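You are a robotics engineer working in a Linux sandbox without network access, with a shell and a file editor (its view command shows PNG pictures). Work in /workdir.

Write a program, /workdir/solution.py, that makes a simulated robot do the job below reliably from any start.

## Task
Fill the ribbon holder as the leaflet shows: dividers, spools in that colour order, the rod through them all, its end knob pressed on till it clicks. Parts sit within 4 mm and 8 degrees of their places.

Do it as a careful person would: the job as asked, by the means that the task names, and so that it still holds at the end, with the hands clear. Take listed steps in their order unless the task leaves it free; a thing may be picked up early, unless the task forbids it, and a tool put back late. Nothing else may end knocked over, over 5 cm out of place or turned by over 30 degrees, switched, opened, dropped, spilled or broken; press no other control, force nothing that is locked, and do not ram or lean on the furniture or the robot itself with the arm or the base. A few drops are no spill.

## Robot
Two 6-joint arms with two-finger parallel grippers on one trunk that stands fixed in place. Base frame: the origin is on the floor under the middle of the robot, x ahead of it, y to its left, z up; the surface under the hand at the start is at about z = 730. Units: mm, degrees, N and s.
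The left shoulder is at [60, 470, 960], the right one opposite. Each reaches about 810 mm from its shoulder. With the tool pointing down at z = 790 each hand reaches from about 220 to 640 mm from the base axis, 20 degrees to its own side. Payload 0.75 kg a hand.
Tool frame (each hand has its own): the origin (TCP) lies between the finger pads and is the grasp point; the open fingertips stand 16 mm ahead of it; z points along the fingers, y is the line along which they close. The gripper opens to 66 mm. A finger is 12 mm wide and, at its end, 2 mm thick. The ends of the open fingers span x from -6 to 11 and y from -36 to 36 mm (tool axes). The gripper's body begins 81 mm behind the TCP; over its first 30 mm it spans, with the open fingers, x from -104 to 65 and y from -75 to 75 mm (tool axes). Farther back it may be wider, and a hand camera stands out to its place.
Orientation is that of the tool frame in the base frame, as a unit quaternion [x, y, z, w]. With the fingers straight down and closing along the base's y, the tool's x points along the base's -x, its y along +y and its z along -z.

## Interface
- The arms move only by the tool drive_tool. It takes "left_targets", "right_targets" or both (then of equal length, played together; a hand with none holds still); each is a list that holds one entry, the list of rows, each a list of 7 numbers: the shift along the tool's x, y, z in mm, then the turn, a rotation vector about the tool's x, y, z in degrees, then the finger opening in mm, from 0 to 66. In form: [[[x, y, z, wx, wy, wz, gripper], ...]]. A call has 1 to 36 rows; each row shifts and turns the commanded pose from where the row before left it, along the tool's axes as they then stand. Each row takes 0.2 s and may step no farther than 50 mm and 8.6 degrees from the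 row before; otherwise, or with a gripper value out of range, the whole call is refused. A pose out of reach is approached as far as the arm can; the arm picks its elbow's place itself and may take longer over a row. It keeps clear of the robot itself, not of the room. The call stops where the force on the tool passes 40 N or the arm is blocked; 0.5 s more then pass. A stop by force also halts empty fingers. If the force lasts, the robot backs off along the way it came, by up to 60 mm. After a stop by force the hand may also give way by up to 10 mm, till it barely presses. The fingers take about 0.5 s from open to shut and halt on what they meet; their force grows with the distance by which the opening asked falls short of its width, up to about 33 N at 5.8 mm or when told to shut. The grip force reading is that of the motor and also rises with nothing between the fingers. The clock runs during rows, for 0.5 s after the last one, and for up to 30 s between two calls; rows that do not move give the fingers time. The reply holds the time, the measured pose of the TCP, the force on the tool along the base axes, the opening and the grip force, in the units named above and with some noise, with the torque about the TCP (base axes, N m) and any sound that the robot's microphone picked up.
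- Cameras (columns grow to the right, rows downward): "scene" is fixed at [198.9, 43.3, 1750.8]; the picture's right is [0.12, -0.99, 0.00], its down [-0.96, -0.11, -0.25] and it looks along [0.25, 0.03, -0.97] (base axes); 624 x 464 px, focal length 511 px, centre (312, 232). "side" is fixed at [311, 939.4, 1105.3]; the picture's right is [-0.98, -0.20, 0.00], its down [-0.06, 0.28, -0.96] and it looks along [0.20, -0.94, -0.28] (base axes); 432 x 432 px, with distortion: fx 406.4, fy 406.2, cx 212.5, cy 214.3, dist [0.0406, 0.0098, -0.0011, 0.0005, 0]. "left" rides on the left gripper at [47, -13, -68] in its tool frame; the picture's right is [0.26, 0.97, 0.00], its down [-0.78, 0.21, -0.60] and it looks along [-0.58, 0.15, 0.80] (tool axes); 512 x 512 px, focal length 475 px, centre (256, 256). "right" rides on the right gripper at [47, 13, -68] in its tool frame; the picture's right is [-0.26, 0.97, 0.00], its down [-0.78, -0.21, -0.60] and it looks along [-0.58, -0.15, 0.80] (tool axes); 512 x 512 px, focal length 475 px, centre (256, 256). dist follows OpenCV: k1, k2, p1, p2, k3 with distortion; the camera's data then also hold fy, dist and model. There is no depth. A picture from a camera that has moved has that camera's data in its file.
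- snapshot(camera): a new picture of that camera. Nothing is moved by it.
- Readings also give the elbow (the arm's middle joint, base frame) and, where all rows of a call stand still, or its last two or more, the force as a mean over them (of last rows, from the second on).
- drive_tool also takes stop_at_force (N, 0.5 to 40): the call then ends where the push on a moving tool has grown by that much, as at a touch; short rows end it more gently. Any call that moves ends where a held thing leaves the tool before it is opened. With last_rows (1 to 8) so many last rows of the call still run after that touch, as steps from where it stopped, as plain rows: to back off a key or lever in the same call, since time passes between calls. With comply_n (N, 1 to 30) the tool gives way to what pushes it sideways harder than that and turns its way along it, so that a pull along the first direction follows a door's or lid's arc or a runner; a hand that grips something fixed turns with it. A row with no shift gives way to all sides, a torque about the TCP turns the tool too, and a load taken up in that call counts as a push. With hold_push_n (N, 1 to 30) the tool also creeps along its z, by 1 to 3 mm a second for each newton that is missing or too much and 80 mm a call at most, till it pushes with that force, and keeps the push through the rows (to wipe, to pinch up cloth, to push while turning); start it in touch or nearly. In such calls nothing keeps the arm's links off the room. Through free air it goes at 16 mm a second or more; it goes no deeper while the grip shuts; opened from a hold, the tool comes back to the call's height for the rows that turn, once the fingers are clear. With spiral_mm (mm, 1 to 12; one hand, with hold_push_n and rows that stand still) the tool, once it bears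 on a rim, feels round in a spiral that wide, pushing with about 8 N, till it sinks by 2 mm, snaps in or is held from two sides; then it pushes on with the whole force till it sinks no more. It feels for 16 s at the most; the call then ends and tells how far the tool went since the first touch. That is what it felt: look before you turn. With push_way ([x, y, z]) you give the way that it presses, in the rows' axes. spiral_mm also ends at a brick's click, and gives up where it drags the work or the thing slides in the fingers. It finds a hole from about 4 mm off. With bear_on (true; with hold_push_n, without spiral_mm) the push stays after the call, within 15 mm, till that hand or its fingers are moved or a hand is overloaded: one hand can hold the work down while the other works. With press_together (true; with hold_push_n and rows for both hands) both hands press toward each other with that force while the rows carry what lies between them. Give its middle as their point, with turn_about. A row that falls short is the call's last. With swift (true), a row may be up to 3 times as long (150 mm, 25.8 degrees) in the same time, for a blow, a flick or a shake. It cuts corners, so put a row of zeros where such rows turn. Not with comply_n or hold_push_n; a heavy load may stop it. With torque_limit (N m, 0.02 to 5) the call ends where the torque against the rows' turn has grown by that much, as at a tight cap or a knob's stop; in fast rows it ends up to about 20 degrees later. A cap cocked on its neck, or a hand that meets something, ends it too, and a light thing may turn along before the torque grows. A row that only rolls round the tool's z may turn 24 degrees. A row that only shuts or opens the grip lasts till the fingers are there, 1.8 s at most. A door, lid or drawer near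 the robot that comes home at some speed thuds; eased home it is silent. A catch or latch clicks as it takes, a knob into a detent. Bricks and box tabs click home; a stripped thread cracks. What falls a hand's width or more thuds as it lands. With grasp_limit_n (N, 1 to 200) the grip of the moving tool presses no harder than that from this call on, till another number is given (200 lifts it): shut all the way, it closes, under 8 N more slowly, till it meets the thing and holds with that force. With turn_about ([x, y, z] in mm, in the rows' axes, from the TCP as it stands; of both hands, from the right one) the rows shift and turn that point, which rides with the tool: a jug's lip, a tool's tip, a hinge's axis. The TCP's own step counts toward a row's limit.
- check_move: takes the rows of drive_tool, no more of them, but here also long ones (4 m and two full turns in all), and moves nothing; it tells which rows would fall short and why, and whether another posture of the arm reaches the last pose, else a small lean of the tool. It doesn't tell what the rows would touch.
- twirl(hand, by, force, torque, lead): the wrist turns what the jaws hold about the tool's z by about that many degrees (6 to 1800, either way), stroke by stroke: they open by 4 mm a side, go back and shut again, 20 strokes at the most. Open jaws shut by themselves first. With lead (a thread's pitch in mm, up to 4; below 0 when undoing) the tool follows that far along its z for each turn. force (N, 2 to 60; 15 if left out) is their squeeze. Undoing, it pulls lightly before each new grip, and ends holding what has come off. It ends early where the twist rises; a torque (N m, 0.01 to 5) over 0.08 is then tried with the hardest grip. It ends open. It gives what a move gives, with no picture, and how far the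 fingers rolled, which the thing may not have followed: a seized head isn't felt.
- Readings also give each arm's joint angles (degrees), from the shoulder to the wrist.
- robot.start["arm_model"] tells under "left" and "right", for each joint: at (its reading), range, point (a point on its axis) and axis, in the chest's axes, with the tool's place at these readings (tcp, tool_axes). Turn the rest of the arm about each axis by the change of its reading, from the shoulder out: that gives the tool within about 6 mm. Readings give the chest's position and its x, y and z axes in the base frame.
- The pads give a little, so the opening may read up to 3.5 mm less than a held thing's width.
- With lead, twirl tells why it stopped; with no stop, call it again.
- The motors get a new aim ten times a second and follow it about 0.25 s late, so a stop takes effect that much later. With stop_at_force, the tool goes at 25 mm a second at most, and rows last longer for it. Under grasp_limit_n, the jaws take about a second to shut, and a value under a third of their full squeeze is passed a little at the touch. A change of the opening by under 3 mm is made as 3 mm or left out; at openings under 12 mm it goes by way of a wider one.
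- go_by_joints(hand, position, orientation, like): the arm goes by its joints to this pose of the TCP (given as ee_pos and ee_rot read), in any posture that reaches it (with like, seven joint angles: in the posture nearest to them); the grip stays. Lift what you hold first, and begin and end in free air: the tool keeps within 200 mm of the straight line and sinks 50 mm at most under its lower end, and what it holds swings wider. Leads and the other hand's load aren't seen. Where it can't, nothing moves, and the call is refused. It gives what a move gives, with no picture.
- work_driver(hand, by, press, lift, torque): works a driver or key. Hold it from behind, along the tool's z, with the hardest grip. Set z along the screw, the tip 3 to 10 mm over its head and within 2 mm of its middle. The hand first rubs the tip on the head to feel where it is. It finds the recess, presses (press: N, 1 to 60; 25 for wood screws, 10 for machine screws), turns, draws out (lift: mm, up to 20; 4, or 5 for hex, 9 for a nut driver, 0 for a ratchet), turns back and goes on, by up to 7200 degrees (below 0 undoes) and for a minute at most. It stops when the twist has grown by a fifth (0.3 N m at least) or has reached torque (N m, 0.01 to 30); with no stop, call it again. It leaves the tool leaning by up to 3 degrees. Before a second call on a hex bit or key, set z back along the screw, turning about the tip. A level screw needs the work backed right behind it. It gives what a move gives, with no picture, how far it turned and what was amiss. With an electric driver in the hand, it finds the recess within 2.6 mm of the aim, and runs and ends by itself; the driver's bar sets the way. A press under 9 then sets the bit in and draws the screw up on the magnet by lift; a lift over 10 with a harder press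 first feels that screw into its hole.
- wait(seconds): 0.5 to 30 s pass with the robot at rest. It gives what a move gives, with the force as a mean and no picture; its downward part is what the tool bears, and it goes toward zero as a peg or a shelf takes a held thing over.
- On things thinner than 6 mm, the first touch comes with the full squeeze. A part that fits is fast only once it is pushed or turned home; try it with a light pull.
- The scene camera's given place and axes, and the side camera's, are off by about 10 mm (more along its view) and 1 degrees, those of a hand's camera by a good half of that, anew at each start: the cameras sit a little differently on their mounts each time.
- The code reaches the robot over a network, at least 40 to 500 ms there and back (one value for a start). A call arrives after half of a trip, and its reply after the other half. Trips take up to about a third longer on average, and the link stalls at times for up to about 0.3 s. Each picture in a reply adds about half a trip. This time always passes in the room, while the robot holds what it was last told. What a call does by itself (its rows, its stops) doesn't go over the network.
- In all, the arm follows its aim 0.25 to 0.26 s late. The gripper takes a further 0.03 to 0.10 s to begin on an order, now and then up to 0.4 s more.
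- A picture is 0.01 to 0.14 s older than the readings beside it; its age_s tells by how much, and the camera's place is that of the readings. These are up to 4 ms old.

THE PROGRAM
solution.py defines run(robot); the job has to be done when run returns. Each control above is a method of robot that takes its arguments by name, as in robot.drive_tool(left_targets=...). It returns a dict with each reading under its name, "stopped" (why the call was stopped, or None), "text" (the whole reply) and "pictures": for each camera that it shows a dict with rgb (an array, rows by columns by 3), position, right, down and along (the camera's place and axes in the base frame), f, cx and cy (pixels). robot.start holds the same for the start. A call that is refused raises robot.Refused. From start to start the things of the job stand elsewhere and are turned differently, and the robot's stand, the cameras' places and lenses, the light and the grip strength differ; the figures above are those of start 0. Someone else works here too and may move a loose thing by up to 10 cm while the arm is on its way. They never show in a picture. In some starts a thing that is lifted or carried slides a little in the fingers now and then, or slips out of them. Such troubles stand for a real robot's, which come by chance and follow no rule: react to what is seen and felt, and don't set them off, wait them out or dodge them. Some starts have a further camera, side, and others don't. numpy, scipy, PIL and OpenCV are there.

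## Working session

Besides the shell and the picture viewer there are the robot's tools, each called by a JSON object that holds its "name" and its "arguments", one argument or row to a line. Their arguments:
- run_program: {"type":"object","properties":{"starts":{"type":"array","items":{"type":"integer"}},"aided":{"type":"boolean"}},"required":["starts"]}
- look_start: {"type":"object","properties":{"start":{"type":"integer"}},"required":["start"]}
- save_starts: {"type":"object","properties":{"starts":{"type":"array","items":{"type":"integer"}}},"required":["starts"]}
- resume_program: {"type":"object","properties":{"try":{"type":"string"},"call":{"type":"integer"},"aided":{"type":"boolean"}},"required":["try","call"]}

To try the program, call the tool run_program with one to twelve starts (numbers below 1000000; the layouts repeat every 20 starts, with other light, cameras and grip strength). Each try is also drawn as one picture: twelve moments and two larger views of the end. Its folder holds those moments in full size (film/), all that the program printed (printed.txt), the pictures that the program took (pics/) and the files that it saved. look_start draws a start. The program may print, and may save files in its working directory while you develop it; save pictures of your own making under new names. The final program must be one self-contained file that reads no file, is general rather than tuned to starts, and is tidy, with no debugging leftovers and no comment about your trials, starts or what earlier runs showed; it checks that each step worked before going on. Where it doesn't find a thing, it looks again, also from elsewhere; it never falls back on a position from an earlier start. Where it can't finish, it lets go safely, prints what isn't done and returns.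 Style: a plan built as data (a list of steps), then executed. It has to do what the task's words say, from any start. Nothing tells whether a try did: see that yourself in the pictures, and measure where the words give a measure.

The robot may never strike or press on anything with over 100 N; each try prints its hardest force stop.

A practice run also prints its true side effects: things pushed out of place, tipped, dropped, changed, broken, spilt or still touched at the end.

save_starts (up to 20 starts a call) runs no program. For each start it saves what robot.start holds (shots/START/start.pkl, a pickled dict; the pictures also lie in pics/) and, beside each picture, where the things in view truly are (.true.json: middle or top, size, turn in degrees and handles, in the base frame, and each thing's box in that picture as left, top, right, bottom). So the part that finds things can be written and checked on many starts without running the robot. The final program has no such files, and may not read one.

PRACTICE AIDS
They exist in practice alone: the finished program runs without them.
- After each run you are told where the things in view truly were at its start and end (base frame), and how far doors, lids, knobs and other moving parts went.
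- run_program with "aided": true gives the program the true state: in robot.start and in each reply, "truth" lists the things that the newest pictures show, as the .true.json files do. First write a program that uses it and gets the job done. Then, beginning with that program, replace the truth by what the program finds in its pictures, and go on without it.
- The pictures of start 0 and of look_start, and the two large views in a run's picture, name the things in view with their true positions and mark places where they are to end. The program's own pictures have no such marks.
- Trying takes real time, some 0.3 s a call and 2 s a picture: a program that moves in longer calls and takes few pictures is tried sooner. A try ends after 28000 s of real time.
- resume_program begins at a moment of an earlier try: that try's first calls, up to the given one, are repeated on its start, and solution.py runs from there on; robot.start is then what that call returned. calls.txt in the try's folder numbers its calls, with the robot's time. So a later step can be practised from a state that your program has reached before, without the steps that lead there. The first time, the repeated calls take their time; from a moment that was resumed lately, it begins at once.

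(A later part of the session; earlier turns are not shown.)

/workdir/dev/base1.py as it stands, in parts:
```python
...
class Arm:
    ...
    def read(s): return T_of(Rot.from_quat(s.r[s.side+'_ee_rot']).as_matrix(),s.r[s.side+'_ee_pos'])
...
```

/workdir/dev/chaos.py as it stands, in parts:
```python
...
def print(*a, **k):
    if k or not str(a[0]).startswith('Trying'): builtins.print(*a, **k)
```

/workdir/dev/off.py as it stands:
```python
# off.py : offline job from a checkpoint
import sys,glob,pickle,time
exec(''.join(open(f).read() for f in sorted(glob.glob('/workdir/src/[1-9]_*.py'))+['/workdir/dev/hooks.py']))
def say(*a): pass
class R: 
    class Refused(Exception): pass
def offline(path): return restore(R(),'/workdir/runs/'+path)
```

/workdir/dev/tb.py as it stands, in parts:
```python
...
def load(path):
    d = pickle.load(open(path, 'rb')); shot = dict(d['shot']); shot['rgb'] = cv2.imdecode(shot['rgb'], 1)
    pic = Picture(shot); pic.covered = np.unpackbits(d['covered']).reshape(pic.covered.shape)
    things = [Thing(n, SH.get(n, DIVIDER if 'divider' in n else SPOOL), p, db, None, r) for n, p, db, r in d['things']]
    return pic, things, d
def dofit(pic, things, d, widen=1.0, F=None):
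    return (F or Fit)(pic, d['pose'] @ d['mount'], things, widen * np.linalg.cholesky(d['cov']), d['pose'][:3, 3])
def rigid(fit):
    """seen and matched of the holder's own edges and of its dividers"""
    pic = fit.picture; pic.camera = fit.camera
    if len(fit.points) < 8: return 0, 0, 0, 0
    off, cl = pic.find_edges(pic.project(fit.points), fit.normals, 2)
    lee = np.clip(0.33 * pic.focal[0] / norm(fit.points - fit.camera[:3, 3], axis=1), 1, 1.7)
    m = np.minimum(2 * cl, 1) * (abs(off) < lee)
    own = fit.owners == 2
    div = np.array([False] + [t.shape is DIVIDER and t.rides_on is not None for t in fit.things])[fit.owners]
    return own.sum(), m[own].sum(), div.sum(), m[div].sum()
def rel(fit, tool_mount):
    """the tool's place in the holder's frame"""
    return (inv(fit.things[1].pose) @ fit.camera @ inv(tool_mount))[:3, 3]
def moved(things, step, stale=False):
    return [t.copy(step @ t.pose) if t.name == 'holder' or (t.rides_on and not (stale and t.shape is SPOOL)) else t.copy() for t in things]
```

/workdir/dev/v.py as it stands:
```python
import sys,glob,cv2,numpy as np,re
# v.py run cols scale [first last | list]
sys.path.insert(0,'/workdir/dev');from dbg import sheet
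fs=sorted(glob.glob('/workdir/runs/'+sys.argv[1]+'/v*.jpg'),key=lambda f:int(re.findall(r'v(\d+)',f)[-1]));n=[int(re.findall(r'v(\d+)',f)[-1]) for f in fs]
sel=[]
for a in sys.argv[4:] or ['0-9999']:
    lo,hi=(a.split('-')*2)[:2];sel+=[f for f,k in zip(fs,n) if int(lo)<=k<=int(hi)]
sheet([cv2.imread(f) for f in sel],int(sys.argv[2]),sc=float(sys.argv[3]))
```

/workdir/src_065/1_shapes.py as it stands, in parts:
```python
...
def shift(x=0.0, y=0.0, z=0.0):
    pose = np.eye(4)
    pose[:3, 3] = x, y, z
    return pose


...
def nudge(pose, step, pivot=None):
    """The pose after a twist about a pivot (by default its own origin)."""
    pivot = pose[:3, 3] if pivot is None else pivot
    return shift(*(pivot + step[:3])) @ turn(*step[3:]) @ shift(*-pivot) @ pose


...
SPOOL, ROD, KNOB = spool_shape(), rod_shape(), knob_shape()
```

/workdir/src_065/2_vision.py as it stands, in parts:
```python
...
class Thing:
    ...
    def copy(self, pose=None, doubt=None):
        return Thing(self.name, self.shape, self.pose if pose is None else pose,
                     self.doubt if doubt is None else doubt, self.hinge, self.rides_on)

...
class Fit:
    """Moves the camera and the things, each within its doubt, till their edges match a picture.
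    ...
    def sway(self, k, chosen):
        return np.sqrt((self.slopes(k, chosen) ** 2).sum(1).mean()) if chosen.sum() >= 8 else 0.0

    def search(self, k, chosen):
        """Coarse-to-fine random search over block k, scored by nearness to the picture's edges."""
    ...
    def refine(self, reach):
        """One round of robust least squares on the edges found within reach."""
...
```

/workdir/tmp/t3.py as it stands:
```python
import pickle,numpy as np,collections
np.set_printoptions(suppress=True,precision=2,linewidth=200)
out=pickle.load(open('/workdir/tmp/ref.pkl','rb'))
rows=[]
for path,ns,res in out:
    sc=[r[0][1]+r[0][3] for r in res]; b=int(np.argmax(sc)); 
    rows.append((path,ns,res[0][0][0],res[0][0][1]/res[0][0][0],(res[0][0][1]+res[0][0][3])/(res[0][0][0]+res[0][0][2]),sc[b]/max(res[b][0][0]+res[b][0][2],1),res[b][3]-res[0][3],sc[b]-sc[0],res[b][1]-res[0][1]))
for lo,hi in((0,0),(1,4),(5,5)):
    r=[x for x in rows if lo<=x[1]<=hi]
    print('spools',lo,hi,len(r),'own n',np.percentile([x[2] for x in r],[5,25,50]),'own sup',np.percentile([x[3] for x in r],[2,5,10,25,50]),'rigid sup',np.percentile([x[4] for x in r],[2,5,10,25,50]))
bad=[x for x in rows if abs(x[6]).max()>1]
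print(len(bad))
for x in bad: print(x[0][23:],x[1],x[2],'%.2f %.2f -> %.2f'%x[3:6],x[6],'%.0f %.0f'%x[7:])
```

View /workdir/tmp/a.png

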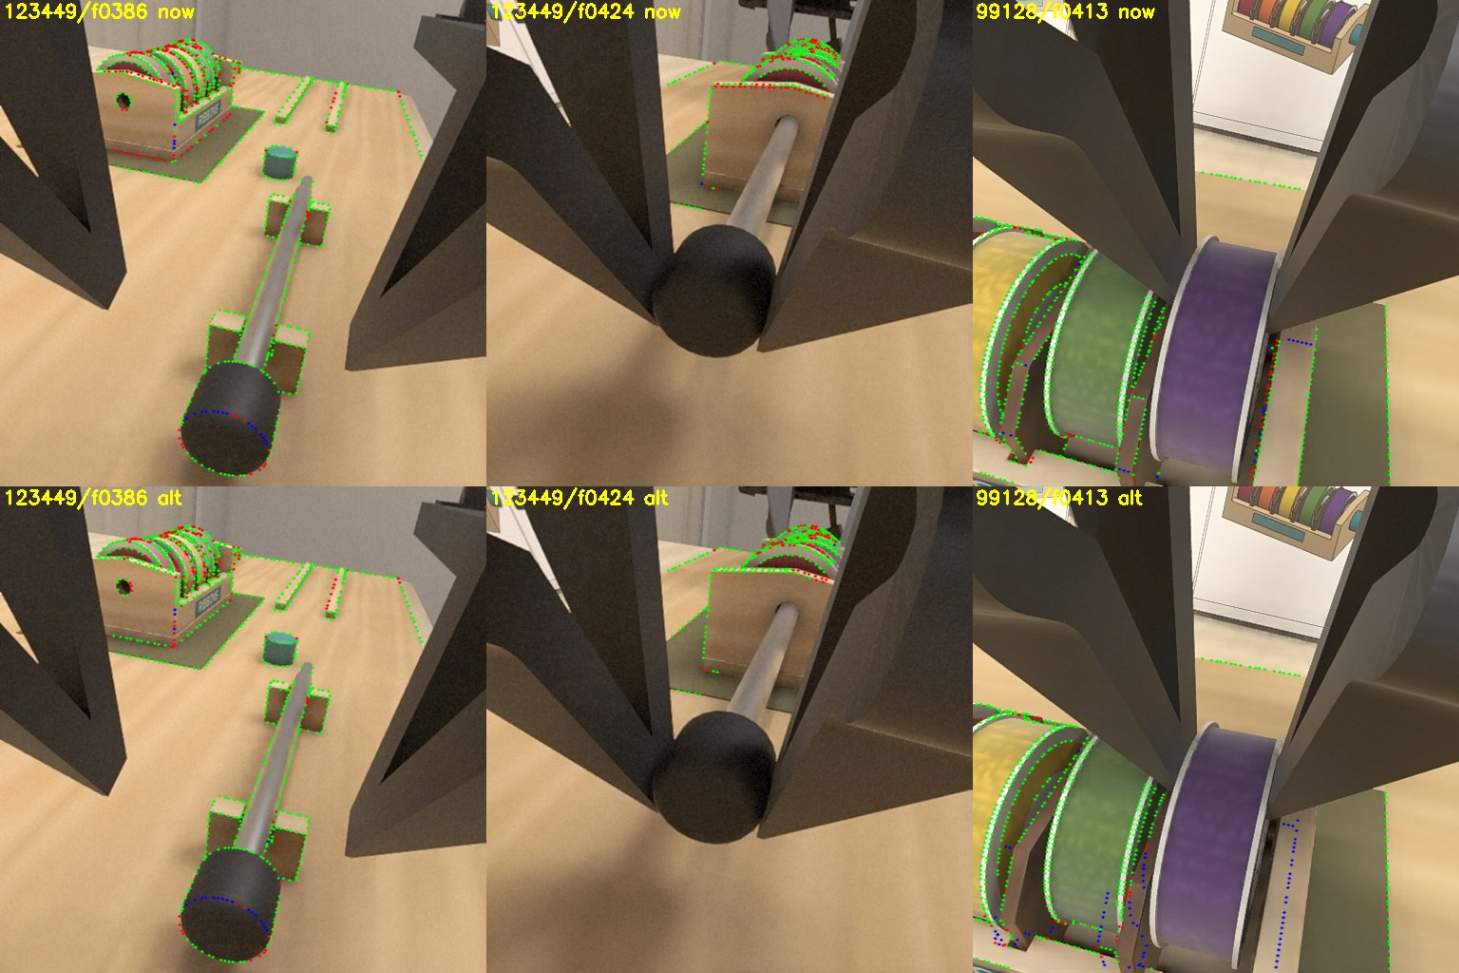

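```bash
cd /workdir && cat > tmp/t5.py <<'E'
exec(open('/workdir/dev/tb.py').read())
out={r[0]:r for r in pickle.load(open('/workdir/tmp/ref.pkl','rb'))}
path='/workdir/runs/069_start99128/f0413.pkl'
for r in out[path][2]: print(np.array(r[0]), round(r[1]), r[2], r[3])
pic,things,d=load(path)
for i in range(3):
    f=dofit(pic,things,d); print(np.array(rigid(f)), f.matches, rel(f,d['mount']), [(t.name,t.seen,round(t.support,2)) for t in f.things if t.seen])
E
python3 tmp/t5.py; grep -E "^\[c(40[5-9]|41[0-9]|42[0-9]) " runs/069_start99128/dev.txt | sed -E 's/ +/ /g' | cut -c1-200
```

```text
[119.   30.7 134.   54.7] 597 659 [ -2.1 -55.9  76.5]
[ 76.   38.4 133.   40.4] 439 576 [ -2.2 -58.5  76.6]
[124.   34.3  84.   49.4] 492 658 [ -2.5 -53.8  77.3]
[ 65.   25.1 100.   60.9] 452 555 [ -2.2 -60.   76.5]
[124.   21.1  73.   23.4] 432 646 [ -2.2 -50.5  76.6]
[119.   30.5 134.   55.7] 595.8913 [ -2.1 -55.9  76.5] [('board', 57, np.float32(1.0)), ('holder', 601, np.float32(0.9)), ('divider 2', 14, np.float32(1.0)), ('divider 3', 72, np.float32(0.83)), ('divider 4', 48, np.float32(0.88)), ('orange spool', 10, np.float32(0.9)), ('yellow spool', 174, np.float32(0.95)), ('green spool', 164, np.float32(0.99))]
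[119.  30. 134.  76.] 595.06824 [ -2.  -56.   76.5] [('board', 57, np.float32(1.0)), ('holder', 602, np.float32(0.89)), ('divider 2', 14, np.float32(0.93)), ('divider 3', 72, np.float32(0.84)), ('divider 4', 48, np.float32(0.88)), ('orange spool', 11, np.float32(0.91)), ('yellow spool', 174, np.float32(0.95)), ('green spool', 164, np.float32(0.99))]
[118.   29.6 135.   57.7] 594.8576 [ -2.  -56.   76.5] [('board', 57, np.float32(1.0)), ('holder', 601, np.float32(0.89)), ('divider 2', 15, np.float32(0.93)), ('divider 3', 72, np.float32(0.83)), ('divider 4', 48, np.float32(0.88)), ('orange spool', 11, np.float32(0.91)), ('yellow spool', 173, np.float32(0.95)), ('green spool', 164, np.float32(0.99))]
[c405 t782] gap 17.4 33.4 [-0.3 -0.1 -0.3 0. -0. 0. ]
[c406 t784] lifted 19.5
[c409 t789] look l n648 sup0.91 dtool [0.9 1.2 0.1 0. 0.5 0.2] board:76/1.00 holder:572/0.89 d1:15/0.93 d2:49/0.71 d3:62/0.81 orange:82/0.96 yellow:183/0.96 green:65/1.00 HELD 180/0.93 [-0.1 -0.1 0. 0
[c409 t789] over [ 1.4 3.6 54.7 -0.8 0.6 1. ] hold [-0.1 -0.1 0. 0.6 -0.2 -1. ]
[c411 t793] look l n653 sup0.90 dtool [ 0. -0.7 -0.4 0.2 0.1 0.2] board:84/1.00 holder:569/0.88 d2:21/0.81 d3:66/0.91 d4:15/0.93 orange:44/0.86 yellow:187/0.91 green:129/0.95 HELD 180/0.93 [-0.1 -0. 0
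[c411 t793] over [-0.9 -0.2 36.5 0.2 -0.2 -0. ] hold [-0.3 -0.1 0.2 0.6 -0.3 -0.9]
[c413 t797] look l n658 sup0.90 dtool [-0.7 0.1 -0.5 0. -0.2 -0.2] board:57/1.00 holder:601/0.90 d2:15/0.93 d3:72/0.83 d4:48/0.88 orange:11/0.91 yellow:173/0.95 green:164/0.99 HELD 179/0.87 [ 0.1 0.4 
[c414 t799] creep 2.0 [0 0] [-0.7 1.1 1.5] trim [0. 0.] [-1.8 2. 1.1]
[c415 t801] creep 2.0 [0 0] [ 1. -0.8 2. ] trim [-0.5 0.8] [-7.2 8.4 1.8]
[c416 t801] look l n609 sup0.93 dtool [-0.2 0.3 0.1 -0.1 -0.1 0. ] board:51/1.00 holder:558/0.92 d2:13/0.92 d3:76/0.84 d4:64/0.87 yellow:124/0.94 green:164/1.00 HELD 179/0.88 [-0. -0. -0. -0. 0. 0.1]
[c417 t803] creep 1.3 [0 0] [-0.5 0.2 0.5] trim [0.2 0.2] [ 8.9 -9.6 -3.5]
[c424 t815] look l n1124 sup0.91 dtool [-0.4 1.7 0.7 -0.2 -0. 0.1] board:200/0.95 holder:924/0.90 d2:48/0.84 d3:86/0.71 d4:45/0.71 orange:92/0.94 yellow:91/0.93 green:131/0.91 purple:155/0.93 
[c424 t815] SEATED purple spool [-3.9 -1.6 1.2 0. -0. -1.2] holder [-1.3 -0.1 0.8 0. 0. 0.5]
[c424 t815] CHECKPOINT lay_spoolpurple
[c426 t819] look l n1335 sup0.90 dtool [-0.6 0.3 -0.6 0. -0.2 -0. ] board:177/0.97 holder:1136/0.89 d1:53/0.67 d2:81/0.75 d3:55/0.81 d4:29/0.69 red:61/0.95 orange:119/0.94 yellow:129/0.95 green:181/0.
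[c427 t819] look l n1334 sup0.89 dtool [-0.2 0.2 -0.4 0. 0. 0. ] board:183/0.96 holder:1129/0.88 d1:54/0.62 d2:79/0.73 d3:54/0.77 d4:28/0.71 red:64/0.95 orange:117/0.95 yellow:127/0.94 green:181/0.88 
[c427 t819] INSPECT [ 1.3 -0.5 0.9] [-3.8 0.9 0.9] [-4.1 0.3 0.9] [ 1.7 -2.9 0.2] [-3.8 -1.5 0.9] [ 62.1 73. 76.9 71. 95.3 95.4 93.7 87.6 95.1 0. 100. ]
[c427 t819] NIP green 1.7 -2.9
```

```bash
cd /workdir && sed -i 's/    pic = fit.picture; pic.camera = fit.camera/    pic = fit.picture; pic.camera = fit.camera; fit.sample()/' dev/tb.py && cat > tmp/t6.py <<'E'
exec(open('/workdir/dev/tb.py').read())
from multiprocessing import Pool
Fit.solve = lambda s: None
def job(e):
    cv2.setNumThreads(1)
    path, ns, res = e; pic, things, d = load(path)
    return path, ns, [(rigid(Fit(pic, r[5], [t.copy(p, np.zeros(6)) for t, p in zip(things, r[4])])),) + r[1:] for r in res]
if __name__ == '__main__':
    with Pool(2) as p: out = p.map(job, pickle.load(open('/workdir/tmp/ref.pkl','rb')), 8)
    pickle.dump(out, open('/workdir/tmp/ref.pkl', 'wb'))
E
OMP_NUM_THREADS=1 OPENBLAS_NUM_THREADS=1 python3 tmp/t6.py; sed -i 's/bad=\[x for x in rows if abs(x\[6\]).max()>1\]/bad=[x for x in rows if abs(x[6]).max()>1 and x[5]-x[4]>0.07]/' tmp/t3.py; python3 tmp/t3.py
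```

```text
spools 0 0 173 own n [ 44.2 118.  231. ] own sup [0.69 0.73 0.76 0.81 0.89] rigid sup [0.69 0.73 0.76 0.81 0.86]
spools 1 4 204 own n [ 45.15  85.   127.  ] own sup [0.67 0.74 0.78 0.84 0.89] rigid sup [0.69 0.75 0.79 0.82 0.86]
spools 5 5 297 own n [50. 65. 98.] own sup [0.56 0.62 0.67 0.8  0.9 ] rigid sup [0.56 0.62 0.66 0.8  0.86]
42
123449/f0247.pkl 1 246 0.58 0.50 -> 0.82 [-0.08 -4.13 -0.31] 179 178
123449/f0386.pkl 5 127 0.58 0.56 -> 0.77 [-2.04  2.62  0.1 ] 26 32
123449/f0410.pkl 5 53 0.70 0.69 -> 0.88 [-1.82  5.02 -0.53] 4 3
123449/f0416.pkl 5 69 0.63 0.63 -> 0.74 [-2.35  4.53 -0.27] 4 2
123449/f0418.pkl 5 63 0.67 0.67 -> 0.86 [-1.7   5.02 -0.44] 13 11
123449/f0420.pkl 5 63 0.68 0.68 -> 0.80 [-2.83  4.64 -0.47] 8 10
123449/f0422.pkl 5 65 0.67 0.67 -> 0.77 [-1.69  4.58 -0.48] 8 3
123449/f0424.pkl 5 69 0.56 0.56 -> 0.80 [-1.36  2.83 -0.55] 16 15
123449/f0426.pkl 5 69 0.65 0.65 -> 0.82 [-1.4   3.23 -0.66] 14 4
123449/f0428.pkl 5 68 0.65 0.65 -> 0.85 [-1.44  3.22 -0.76] 16 24
123449/f0430.pkl 5 63 0.64 0.64 -> 0.80 [-2.36  5.47 -0.39] 15 18
123449/f0432.pkl 5 65 0.78 0.78 -> 0.86 [-0.8   2.2   0.51] 6 2
23916/f0477.pkl 5 248 0.63 0.52 -> 0.76 [ 0.08  4.71 -0.56] 121 147
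23916/f0493.pkl 5 152 0.51 0.51 -> 0.96 [ 0.72 -2.99 -0.11] 46 40
23916/f0504.pkl 5 59 0.80 0.80 -> 0.87 [-0.62  2.25  0.15] 5 13
286/f0083.pkl 0 58 0.75 0.75 -> 0.87 [ 3.76 -1.37 -1.34] 7 -1
286/f0131.pkl 0 60 0.80 0.80 -> 0.93 [ 3.43 -1.32 -1.62] 9 -5
286/f0510.pkl 5 123 0.52 0.52 -> 0.79 [-2.49  3.01 -0.02] 28 28
286/f0521.pkl 5 153 0.67 0.67 -> 0.90 [-0.26 -1.83 -0.05] 12 14
286/f0532.pkl 5 66 0.64 0.64 -> 0.88 [ 0.69 -1.74  0.05] 16 16
286/f0538.pkl 5 60 0.55 0.55 -> 0.79 [-1.8   4.41  0.03] 3 -1
286/f0550.pkl 5 69 0.86 0.86 -> 0.96 [-0.5   1.29  0.2 ] 9 11
37210/f0199.pkl 3 79 0.69 0.69 -> 0.82 [ 0.58 -1.61 -0.  ] 10 11
66405/f0234.pkl 0 62 0.77 0.78 -> 0.90 [-1.75 -0.67 -0.12] 7 35
66405/f0497.pkl 5 130 0.81 0.75 -> 0.83 [-1.49  1.91  0.01] 8 10
66405/f0499.pkl 5 130 0.73 0.71 -> 0.79 [-3.06  3.94  0.03] 8 15
66405/f0517.pkl 5 46 0.67 0.67 -> 0.94 [-3.7   4.99 -0.42] 13 16
66405/f0521.pkl 5 48 0.65 0.65 -> 0.83 [-3.52  4.13 -0.35] 12 11
66405/f0523.pkl 5 50 0.68 0.68 -> 0.87 [-2.04  4.67 -0.32] 11 11
66405/f0525.pkl 5 53 0.67 0.67 -> 0.82 [-3.23  4.83 -0.22] 8 15
99128/f0456.pkl 5 98 0.51 0.52 -> 0.77 [-1.37  1.55 -0.14] 28 36
99128/f0467.pkl 5 167 0.72 0.72 -> 0.89 [-0.17 -1.67 -0.11] 5 10
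99128/f0478.pkl 5 71 0.62 0.63 -> 0.80 [-0.33  1.72  0.01] 11 4
99128/f0482.pkl 5 71 0.68 0.67 -> 0.81 [-0.44  2.02 -0.38] 11 20
99128/f0484.pkl 5 73 0.58 0.58 -> 0.93 [-1.17  4.14 -0.09] 10 13
99128/f0486.pkl 5 72 0.66 0.66 -> 0.86 [-1.05  3.36 -0.36] 15 24
99128/f0488.pkl 5 67 0.66 0.65 -> 0.94 [-1.16  4.28 -0.29] 8 8
99128/f0490.pkl 5 68 0.64 0.64 -> 0.73 [-1.28  3.38 -0.4 ] 8 7
99128/f0494.pkl 5 71 0.63 0.63 -> 0.80 [-1.28  3.55 -0.55] 13 22
99128/f0498.pkl 5 69 0.59 0.59 -> 0.74 [-1.61  3.22 -0.48] 13 12
99128/f0500.pkl 5 59 0.58 0.58 -> 0.73 [-1.83  4.06 -0.39] 12 5
99128/f0502.pkl 5 51 0.55 0.55 -> 0.78 [-2.15  4.63 -0.42] 11 17
```

```bash
cd /workdir && awk -F'[][ ]+' '{c=substr($2,2)+0} c>=165 && c<=260' runs/069_start286/dev.txt | grep -E "look|PECK|lower|TROUBLE|SEATED|find_holder" | sed -E 's/ +/ /g; s/ t[0-9]+\]/]/; s/ (d[1-4]|red|orange|yellow|green|purple|knob|rod):[0-9]+\/[0-9.]+//g' | cut -c1-150 | head -60
```

```text
[c169] look l n844 sup0.82 dtool [-0.4 0.1 1.8 -0.2 0.2 -0.2] board:101/0.84 holder:743/0.82 
[c169] SEATED divider 3 [ 0. 0.4 -0.1 -0.1 -0.1 0.2] holder [ 4.4 -3.4 0.8 0. 0. -0. ]
[c174] look r n331 sup0.84 dtool [ 1.2 -0.2 -2.2 -0.5 0.1 0.2] board:242/0.84 
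[c176] look r n474 sup0.86 dtool [ 1.3 0.2 -0.6 -0. -0.2 0.1] board:332/0.84 
[c182] look r n430 sup0.92 dtool [ 1.2 0.3 -0.2 0.2 -0.2 0.1] board:41/1.00 holder:389/0.92 HELD 87/0.89 [-0.3 0. -0.3 -0.1 -0.8 -0.3]
[c183] PECK (0, 0) [ 2. 0.1 -0.1 0.1 -0.1 -0.2] [-0.7 -0.9 2.7]
[c185] look r n412 sup0.89 dtool [ 0.6 -0.2 -0.2 -0. 0. -0.1] board:42/1.00 holder:370/0.88 HELD 87/0.88 [-0. -0. 0.1 -0. 0. 0. ]
[c186] PECK (0, 0) [-0.8 -0.4 -0.3 -0.3 -0.1 -0.1] [ -5.4 -10. 6. ]
[c188] look r n427 sup0.92 dtool [ 0.9 -0.4 -0.1 -0. -0. 0. ] board:42/1.00 holder:385/0.91 HELD 87/0.89 [-0.1 -0.1 -0.1 0.2 -0.1 -0. ]
[c189] PECK (-1, 0) [-0.9 -1.5 0.2 -0.2 -0.1 -0. ] [-4.3 -4.3 6.4]
[c191] look r n403 sup0.92 dtool [ 1. -0.3 -0. -0.1 0. -0. ] board:38/1.00 holder:365/0.91 HELD 87/0.89 [ 0.1 0. 0. -0.1 0.2 0. ]
[c192] PECK (1, 0) [ 2.3 1.5 0.8 0.3 -0.4 0.3] [ -7. -12.3 5.1]
[c194] look r n408 sup0.94 dtool [ 0.7 -0.1 0.2 -0. -0.1 0.1] board:34/1.00 holder:374/0.93 HELD 87/0.90 [ 0. -0. -0. 0. 0. 0.1]
[c195] PECK (-0.5, 0.6) [-0.9 0.3 -0.3 0. -0.2 -0.1] [0.6 0.5 4.3]
[c197] look r n427 sup0.90 dtool [ 0.8 -0.3 0. 0.1 0.1 0.1] board:44/0.93 holder:383/0.89 HELD 87/0.91 [-0.1 0. 0. -0.1 -0.1 -0.1]
[c198] PECK (-0.5, -0.6) [-0.8 -0.4 -0.9 0.1 -0.2 0.2] [-4. -6.6 3.3]
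[c200] look r n431 sup0.93 dtool [ 0.4 -0.2 -0.4 0. 0.1 0. ] board:45/1.00 holder:386/0.92 HELD 87/0.88 [-0. 0. -0. -0. -0. -0.]
[c201] PECK (-1.8, 0) [-2.5 0. 0.6 -0.2 -0.3 0.2] [-2. -3.4 5.7]
[c203] look r n417 sup0.93 dtool [ 0.7 -0.1 -0.4 0. 0.1 0. ] board:38/1.00 holder:379/0.93 HELD 87/0.91 [ 0. -0.1 0. 0.1 0.1 -0. ]
[c204] PECK (1.8, 0) [ 2.7 -1. 0.6 -0.1 -0.2 0.2] [-5.3 -8.1 4.8]
[c205] TROUBLE slot divider 4 into its grooves the divider 4 did not enter its grooves
[c208] find_holder [ 3.2 -3.7 0.8 0. 0. -0.1] 0.8071848
[c210] look r n207 sup0.90 dtool [0.2 0.5 0.3 0.5 0.2 0.4] board:91/0.94 holder:42/0.98 HELD 91/0.85 [ 1.9 0.1 0.9 -0. 1.8 -0.3]
[c211] lower 3.4 [0.4 0.8 4.1 0.1 0. 0.2] [-1.5 -7.4 2.4]
[c212] lower -0.4 [ 0.6 0.7 2.4 0.2 -0.2 -0. ] [ -3.7 -10.1 6.8]
[c218] look r n570 sup0.81 dtool [ 0.9 0.6 -0. -0.3 0.1 -0.1] board:103/0.68 holder:153/0.80 
[c220] look r n727 sup0.88 dtool [ 0.7 -0.9 -0.2 0. -0.3 0.1] board:201/0.94 holder:156/0.85 
[c225] look l n657 sup0.81 dtool [-0.6 -0.4 -2.5 0.1 -0.4 -0.4] board:141/0.90 holder:328/0.77 
[c227] look l n605 sup0.79 dtool [ 0.1 -0.1 1. -0.1 0.2 -0.1] board:82/0.61 holder:327/0.79 
[c233] look l n481 sup0.89 dtool [0.4 0.2 0.5 0.3 0.2 0.2] board:47/1.00 holder:434/0.88 HELD 72/0.96 [-1. -0.2 -0.2 0. -1. 0.3]
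[c234] PECK (0, 0) [ 0.5 0.3 -1.4 0. -0.2 0.1] [ 0.4 -1.8 3. ]
[c235] lower 0.1 [-1. 1.1 -0.5 0.4 0.1 0.1] [-1.9 1.5 0.2]
[c236] lower 2.0 [-0.1 -0.2 3.5 -0. -0.2 -0.1] [ 1.5 -2.2 2.5]
[c237] lower -1.0 [ 0.1 -0.8 0.6 -0.1 0.1 -0.1] [-7.9 8.9 1.7]
[c238] lower -1.0 [ 0.5 -1.2 0.4 -0.1 -0.2 -0.3] [ 4. -5.1 4.3]
[c246] look l n964 sup0.87 dtool [ 0.2 1. 2.7 -0.1 0. 0.2] board:276/0.89 holder:638/0.86 
[c246] SEATED divider 4 [-0. 0. 0.4 0.1 0. -0.2] holder [ 3.6 -2.3 0.8 0. 0. 0.2]
[c250] look l n743 sup0.91 dtool [ 1.3 -3.2 -2.2 -0.1 -0.2 -0.4] board:344/0.94 holder:160/0.80 
[c252] look l n776 sup0.90 dtool [ 0.6 -0.3 0.8 0. 0.1 -0.1] board:221/0.85 holder:42/0.76 
[c258] look l n265 sup0.87 dtool [-0.7 2.1 0. 0.5 0.5 0.3] board:92/1.00 holder:173/0.80 HELD 178/0.88 [ 0.3 0.2 0.1 -0.2 0.3 -1. ]
[c260] look l n289 sup0.93 dtool [-0.3 0. 0.8 0.1 0. 0. ] board:83/1.00 holder:206/0.90 HELD 172/0.99 [ 1.1 -1. 0.4 2.2 1. 0.6]
```

```bash
cd /workdir && grep -nE "TEXT [^N]| KNOB|SEATED rod" runs/069_start66405/dev.txt | sed -E 's/ +/ /g' | cut -c1-220; echo; for d in runs/06[2789]_*; do grep FEED $d/dev.txt | tail -1 | sed -E 's/.*FEED ([-0-9.]+) \[[^]]*\] \[ *([-0-9.]+) +([-0-9.]+).*/\3/'; done | sort -n | tr '\n' ' '
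```

```text
196:[c340 t600] TEXT stopped in row 1 (left hand): the force on the tool passed its limit at 40 N (the readings are from after the stop); the commanded pose is now the measured one ['stopped in row 1 (left hand): the for
228:[c384 t668] TEXT stopped in row 1 (left hand): the held thing left the tool; the commanded pose is now the measured one ['stopped in row 1 (left hand): the held thing left the tool; the commanded pose is now the meas
363:[c563 t936] SEATED rod [ 1.2 1.4 -0.7 -0.1 -0. -0. ] holder [-0.8 -0.3 0.8 0. 0. -3.4]
392:[c604 t1012] KNOB [ 0. -0.] out 13.9 [ 2.3 4.2 1.2 0.2 -0.2 0.5]
402:[c615 t1026] KNOB [0. 0.8] out 13.7 [ 3.2 4.2 -0.4 0. -0.1 0.1]
412:[c626 t1040] KNOB [-0.7 -0.8] out 13.0 [1.5 3.7 0.5 0.1 0. 0.6]
422:[c637 t1054] KNOB [1.4 0.1] out 12.8 [ 3.3 2.3 0.1 0.3 0. -0.2]
432:[c648 t1068] KNOB [-1.2 1. ] out 6.6 [ 0.3 0.9 1.4 -0.1 -0.3 -0.2]

-0.7 -0.5 -0.4 -0. 0.1 0.1 0.7 1. 1.1 1.2 1.3 1.5 1.6 1.6 1.7 1.8 1.8 1.9 2. 2. 2. 2. 2.1 2.2 2.2 2.2 2.4 2.5 2.6 2.7 2.8 3.1 3.1 3.2 3.3 3.5 3.6 4.4 4.4 4.9 5.1 5.7 
```

```bash
cd /workdir && awk -F'[][ ]+' '{c=substr($2,2)+0} (c>=325 && c<=349) || (c>=378 && c<=390)' runs/069_start66405/dev.txt | sed -E 's/ +/ /g; s/ t[0-9]+\]/]/; s/ (d[1-4]|knob|rod):[0-9]+\/[0-9.]+//g' | cut -c1-170 | head -50; python3 dev/v.py 069_start66405 4 0.7 330-349 380-392; grep -c "passed its limit" runs/06[2-9]*/dev.txt | grep -v ":0"
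```

```text
[c329] look r n844 sup0.93 dtool [ 0.2 -0.6 -1.2 0. -0.3 0.2] board:446/0.93 holder:92/0.85 yellow:147/0.99 green:110/0.97 purple:28/0.91 
[c329] stands [-3.9 -0.7 0. 0. 0. 0. ]
[c329] route yellow spool left width 18 open 46 ease 70 tool [-176. -101.2 60.3 -0. 5. 0.1] grip [ -2.8 0. 33.8 0. -10. 0. ] spot None
[c334] look l n814 sup0.91 dtool [-1.2 -1.6 0.4 -0.2 -0. 0.1] board:216/0.99 holder:246/0.87 yellow:177/0.94 green:139/0.86 
[c336] look l n672 sup0.90 dtool [-0.3 0.4 -0.8 -0. -0.3 -0.1] board:173/0.83 holder:45/0.76 yellow:243/0.96 green:176/0.93 
[c336] miss [-0.4 1.3 1.4 -0.1 -0.2 0. ]
[c338] look l n671 sup0.88 dtool [ 0.1 0.1 0.2 -0.1 -0. 0. ] board:176/0.83 holder:49/0.80 yellow:238/0.95 green:172/0.89 
[c338] miss [-0.7 -0.7 -0.8 0.1 -0.2 0.1]
[c340] TEXT stopped in row 1 (left hand): the force on the tool passed its limit at 40 N (the readings are from after the stop); the commanded pose is now the measured on
[c341] gap 17.6 22.8 [ 0.3 -2.3 -1.9 0.5 -0.4 0.3]
[c342] lifted 18.2
[c345] look l n646 sup0.92 dtool [ 2.6 1.2 -0.2 0.3 0.4 -0.1] board:57/1.00 holder:589/0.91 red:168/0.97 orange:77/0.96 HELD 171/0.98 [-4. -0.3 -0.6 0.7 -4. 0.5]
[c345] over [ 6.9 2.8 55.2 -0.3 -3.4 -0.4] hold [0. 0. 0. 0. 0. 0.]
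[c347] look l n716 sup0.91 dtool [-0.3 0.1 -0. -0.1 0.1 0.1] board:40/1.00 holder:676/0.91 red:153/0.97 orange:107/0.97 HELD 170/0.95 [-0. -0. -0.1 0. -0.1 0.1]
[c347] over [ 0. 0.7 36.8 -0.2 0.1 -0. ] hold [-0. -0. -0.1 0. -0.1 0.1]
[c349] look l n669 sup0.94 dtool [ 0. 0.1 0.2 0. -0.1 0. ] board:32/1.00 holder:637/0.93 red:78/1.00 orange:164/0.98 HELD 168/0.91 [ 0.1 -0.2 -0.2 0.3 0.1 0.2]
[c378] creep 2.0 [0 0] [ 0.8 -1. 3.1] trim [0. 0.] [-5.6 5.8 1.8]
[c379] creep 2.0 [0 0] [-1. 0.2 1.7] trim [ 0.5 -0.7] [ 6. -5.7 -3.7]
[c380] look l n577 sup0.94 dtool [ 0. 0.4 0.2 0.1 -0.1 -0. ] board:54/1.00 holder:523/0.93 orange:32/0.97 yellow:178/0.94 HELD 179/0.96 [-0.4 0.8 0.4 -1.4 -0.6 -0.7]
[c381] creep -0.5 [0 0] [-0.5 -0.4 -0.2] trim [-0.2 -0.6] [ 5. -5.5 -2.9]
[c384] TEXT stopped in row 1 (left hand): the held thing left the tool; the commanded pose is now the measured one ['stopped in row 1 (left hand): the held thing left the
[c389] look l n1159 sup0.91 dtool [-0.6 1.1 1. 0. 0.1 0.1] board:130/0.98 holder:1016/0.90 red:37/0.97 orange:110/0.92 yellow:160/0.94 green:161/0.89 
[c389] SEATED green spool [-0.3 -0.5 0.8 -0. 0. 0.1] holder [ 0.3 -1. 0.8 0. 0. 0.3]
[c389] CHECKPOINT lay_spoolgreen
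[c389] route purple spool left width 18 open 46 ease 53 tool [-129.3 -198.9 54.8 0.1 -40. 0.3] grip [ -2.8 0. 33.8 0. -10. 0. ] spot None
runs/062_start227/dev.txt:1
runs/069_start66405/dev.txt:1
```

View /workdir/tmp/a.png

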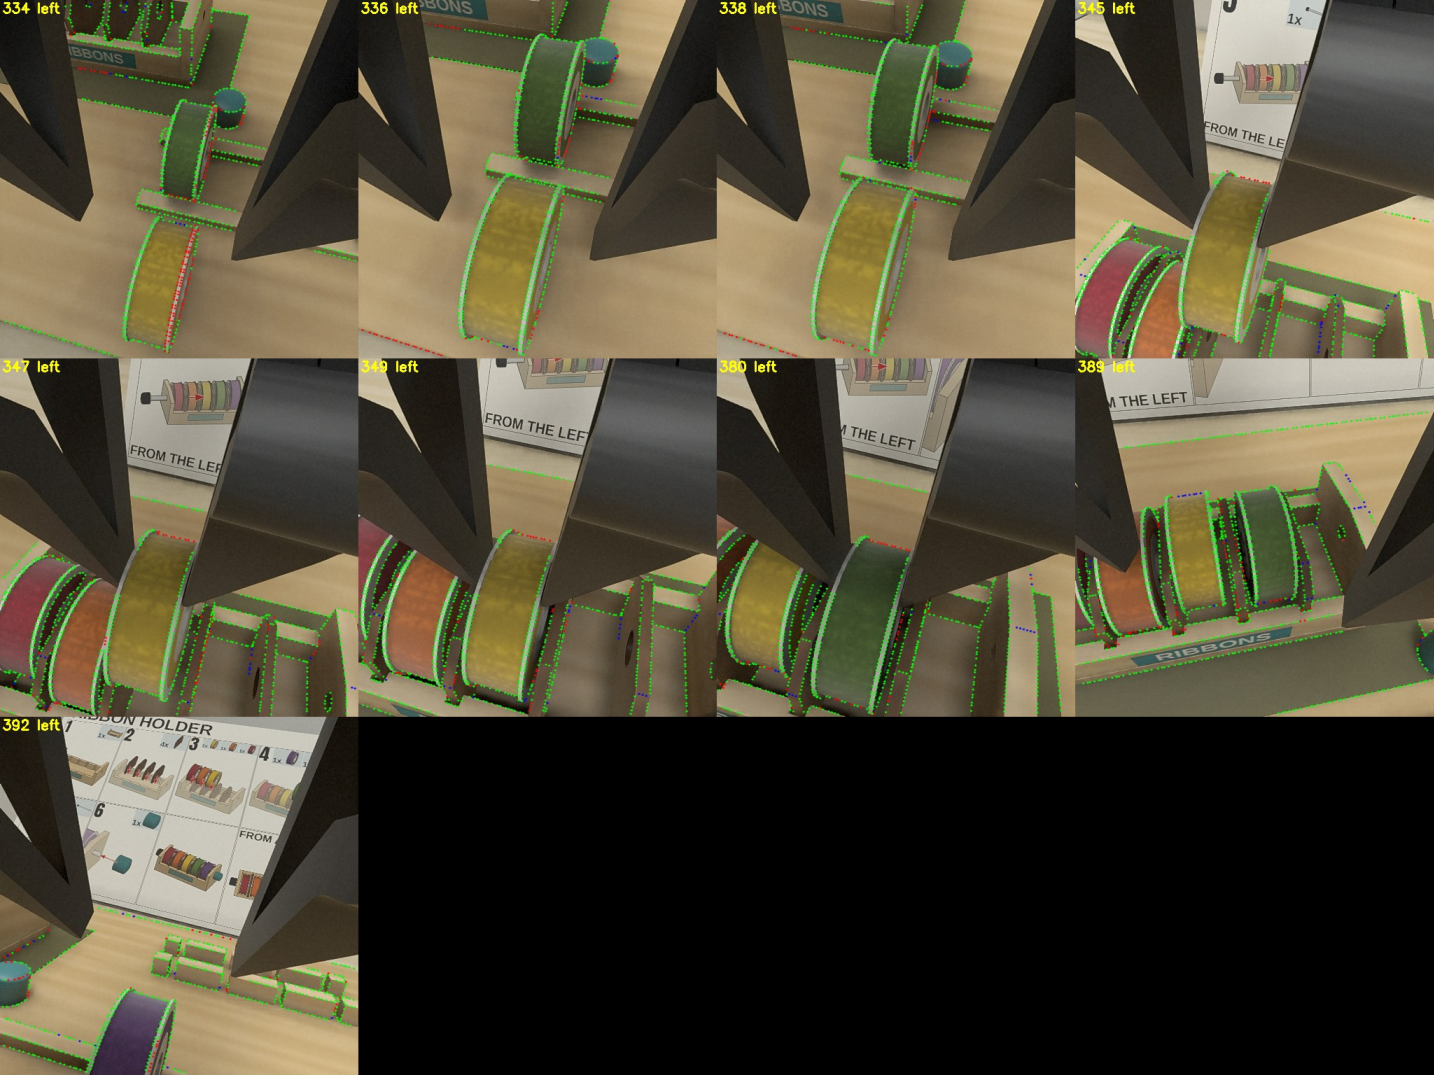

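```bash
cd /workdir && cat > tmp/t7.py <<'E'
exec(open('/workdir/dev/tb.py').read())
from multiprocessing import Pool
def own(fit):
    n, m, nd, md = rigid(fit); return n, (m + md) / max(n + nd, 1), m / max(n, 1), m + md
class Fit2(Fit):
    def solve(self):
        loose = [k for k in range(1, len(self.blocks)) if self.sway(k, self.moves[k, self.owners]) > 4]
        firm = ~self.moves[loose].any(0)[self.owners]
        self.search(0, firm if firm.sum() > 120 else np.ones_like(firm))
        spool = np.array([False] + [t.shape is SPOOL for t in self.things])
        for k in loose:
            ch = self.moves[k, self.owners]
            if k == 2 and (ch & ~spool[self.owners]).sum() > 40: ch = ch & ~spool[self.owners]
            self.search(k, ch)
        for reach in (6, 4, 3, 2):
            self.refine(reach)
def wide(things, f=4):
    g = [t.copy() for t in things]; g[1].doubt = f * g[1].doubt; return g
def V0(pic, things, d):
    fit = dofit(pic, things, d); h = fit.things[1]
    if fit.support < 0.6 or h.seen > 30 and h.support < 0.7:
        w = dofit(pic, wide(things), d, 2.5 if fit.support < 0.6 else 1)
        fit = w if w.support > fit.support + 0.03 else fit
    return fit
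def mk(F, thr, gain, stale=()):
    def V(pic, things, d):
        fit = dofit(pic, things, d); n, s, so, m = own(fit)
        if fit.support < 0.6 or n > 30 and s < thr:
            alts = [dofit(pic, wide(things), d, 2.5 if fit.support < 0.6 else 1, F)] + [dofit(pic, moved(things, shift(0, y), True), d) for y in stale]
            w = max(alts, key=lambda f: f.support)
            fit = w if w.support > fit.support + gain else fit
        return fit
    return V
V = dict(V0=V0, V1=mk(Fit, 0.75, 0.01), V2=mk(Fit2, 0.75, 0.01), V4=mk(Fit, 0.75, 0.01, (-2.5, 2.5)))
def job(e):
    cv2.setNumThreads(1)
    (path, ns, res), names = e; pic, things, d = load(path)
    b = max(res, key=lambda r: r[1] + r[0][1] + r[0][3]); n, m, nd, md = b[0]
    if (m + md) / (n + nd) < 0.76: return None
    rng = np.random.default_rng(int(path[-8:-4]))
    ref = [t.copy(p) for t, p in zip(things, b[4])]; dd = dict(d); dd['pose'] = nudge(b[5] @ inv(d['mount']), 0.7 * np.linalg.cholesky(d['cov']) @ rng.standard_normal(6))
    a = rng.uniform(0, 6.3); r = rng.uniform(2, 4.5)
    cases = [(things, d), (moved(ref, shift(r * np.cos(a), r * np.sin(a))), dd), (moved(ref, shift(0, rng.choice([-2.5, 2.5])), True), dd)]
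    endon = abs(b[5][1, 2]) > 0.6
    return path, ns, endon, {k: [rel(V[k](pic, t, x), d['mount']) - b[3] for t, x in cases] for k in names}
if __name__ == '__main__':
    names = sys.argv[1:]; ref = [r for r in pickle.load(open('/workdir/tmp/ref.pkl', 'rb')) if r[2][0][0][0] > 40][::3]
    with Pool(2) as p: out = [o for o in p.map(job, [(r, names) for r in ref], 4) if o]
    pickle.dump(out, open('/workdir/tmp/cmp.pkl', 'wb'))
    for label, sel in (('empty', lambda o: o[1] == 0 and not o[2]), ('spools', lambda o: o[1] > 0 and not o[2]), ('end-on', lambda o: o[2])):
        rows = [o for o in out if sel(o)]; print(label, len(rows))
        for k in names:
            e = np.array([abs(np.array(o[3][k])).max(1) for o in rows]); print('  ', k, 'share >1mm %', 100 * (e > 1).mean(0), '>2mm', 100 * (e > 2).mean(0))
E
OMP_NUM_THREADS=1 OPENBLAS_NUM_THREADS=1 timeout 575 python3 tmp/t7.py V0 V1 V2 V4
```

```text
empty 51
   V0 share >1mm % [2.  9.8 5.9] >2mm [0.  5.9 0. ]
   V1 share >1mm % [5.9 9.8 9.8] >2mm [2.  5.9 2. ]
   V2 share >1mm % [3.9 9.8 5.9] >2mm [2.  5.9 0. ]
   V4 share >1mm % [2.  5.9 3.9] >2mm [0.  3.9 2. ]
spools 104
   V0 share >1mm % [ 0.  12.5 37.5] >2mm [ 0.   8.7 35.6]
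   V1 share >1mm % [ 0.   3.8 35.6] >2mm [ 0.   1.  34.6]
   V2 share >1mm % [0.  4.8 0. ] >2mm [0.  1.9 0. ]
   V4 share >1mm % [0.  2.9 0. ] >2mm [0. 1. 0.]
end-on 47
   V0 share >1mm % [34.  44.7 44.7] >2mm [19.1 29.8 25.5]
   V1 share >1mm % [29.8 38.3 42.6] >2mm [14.9 25.5 19.1]
   V2 share >1mm % [27.7 38.3 40.4] >2mm [14.9 25.5 14.9]
   V4 share >1mm % [25.5 36.2 36.2] >2mm [10.6 27.7 17. ]
```

```bash
cd /workdir && python3 - <<'E'
s=open('tmp/t7.py').read()
s=s.replace("def job(e):", '''def screened(thr, gain):
    def V(pic, things, d):
        hide = [t for t in things if t.shape is SPOOL and t.rides_on and t.doubt[2] < 0.4]
        rest = [t for t in things if t not in hide]
        F = lambda *a: Fit2(*a, screens=hide)
        fit = dofit(pic, rest, d, 1, F); n, s, so, m = own(fit)
        if fit.support < 0.6 or n > 30 and s < thr:
            w = dofit(pic, wide(rest), d, 2.5 if fit.support < 0.6 else 1, F)
            fit = w if w.support > fit.support + gain else fit
        return fit
    return V
V['V3'] = screened(0.75, 0.02)
V['V5'] = screened(0.82, 0.02)
V['V6'] = mk(Fit2, 0.75, 0.02)
def job(e):''')
open('tmp/t7.py','w').write(s)
E
OMP_NUM_THREADS=1 OPENBLAS_NUM_THREADS=1 timeout 575 python3 tmp/t7.py V3 V5 V6
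```

```text
empty 51
   V3 share >1mm % [5.9 9.8 3.9] >2mm [2.  5.9 2. ]
   V5 share >1mm % [7.8 7.8 5.9] >2mm [2.  3.9 3.9]
   V6 share >1mm % [ 7.8 11.8  5.9] >2mm [3.9 5.9 2. ]
spools 104
   V3 share >1mm % [0.  2.9 1. ] >2mm [0. 1. 1.]
   V5 share >1mm % [1.  4.8 0. ] >2mm [1. 1. 0.]
   V6 share >1mm % [0.  6.7 1. ] >2mm [0.  3.8 1. ]
end-on 47
   V3 share >1mm % [29.8 38.3 44.7] >2mm [10.6 31.9 27.7]
   V5 share >1mm % [36.2 34.  42.6] >2mm [14.9 29.8 31.9]
   V6 share >1mm % [27.7 36.2 40.4] >2mm [10.6 25.5 21.3]
```

```bash
cd /workdir; ls; ls src dev; wc -l src/*; cat dev/final.sh dev/b.sh dev/sub.py dev/sum.sh
```

```text
__pycache__
dev
final_066.py
pics
runs
shots
solution.py
src
src_021
src_030
src_036
src_040
src_053
src_058
src_063
src_065
start0
tmp
dev:
b.sh
base0.py
base1.py
body.py
bundle.py
bundle2.py
bundle3.py
cal.py
cal2.py
chaos.py
cling.py
common.py
cyc.py
cycle.py
cycle2.py
dbg.py
dump.py
e1.py
e10.py
e11.py
e12.py
e13.py
e14.py
e15.py
e16.py
e17.py
e18.py
e19.py
e2.py
e3.py
e4.py
e5.py
e6.py
e7.py
e8.py
e9.py
feed.py
feed.sh
final.sh
fing.py
flat.py
flat2.py
flat3.py
flat4.py
full.py
geo.py
held.py
held2.py
hooks.py
idtest.py
inject.py
j1.py
j2.py
j3.py
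j4.py
j5.py
jl.py
kn1.py
kn2.py
knob.py
mont.py
off.py
par.json
par2.json
par3.json
plan.py
plan2.py
plan3.py
plan4.py
press_log.py
pull.py
reach.py
rel.py
res.sh
stick.py
stick2.py
stiff.py
stuckfit.py
sub.py
sum.sh
sum2.sh
tb.py
v.py
v0.py
zoom.py

src:
1_shapes.py
2_vision.py
3_arm.py
4_bench.py
5_handling.py
6_job.py
  283 src/1_shapes.py
  256 src/2_vision.py
  286 src/3_arm.py
  365 src/4_bench.py
  328 src/5_handling.py
  463 src/6_job.py
 1981 total
#!/bin/bash
# final.sh : the finished program
cd /workdir; (for f in src/[1-9]_*.py; do [ $f != src/1_shapes.py ] && echo; cat $f; done) | grep -v '#dev$' > solution.py; python3 -m py_compile solution.py && wc solution.py; grep -nE "say\(|checkpoint|#dev|\bP\(" solution.py; awk 'length>120{print FILENAME": "FNR": "length}' solution.py; date
#!/bin/bash
# b.sh experiment.py : dev build
cd /workdir; cat src/[1-9]_*.py dev/hooks.py "$@" > solution.py; python3 -m py_compile solution.py; date
def sub(f,a,b):
    f='/workdir/src/'+{1:'1_shapes',2:'2_vision',3:'3_arm',4:'4_bench',5:'5_handling',6:'6_job'}[f]+'.py'
    s=open(f).read(); assert s.count(a)==1,(f,s.count(a),a); open(f,'w').write(s.replace(a,b))
#!/bin/bash
# sum.sh RUN : one short report for each start
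cd /workdir
for d in $(ls -dv runs/$1_*); do f=$d/dev.txt
echo "== $d  pecks $(grep -c PECK $f) nips $(grep -c NIP $f) feeds $(grep -c FEED $f) knobtries $(grep -c ' KNOB' $f) press $(grep PRESS $f | awk '{printf "%s%s ",$4,($5=="True"?"!":"")}') pull $(grep PULL $f | awk '{printf "%s ",$4}') $(grep 'SEATED knob' $f | tail -1 | sed -E 's/.*holder/holder/')"
grep -E "TROUBLE|LOCATE|REGRIP|DRAG|Error|VERDICT|heard: [^s]" $f | sed -E "s, tilts.*,," | cut -c1-170 | head -14
done
```

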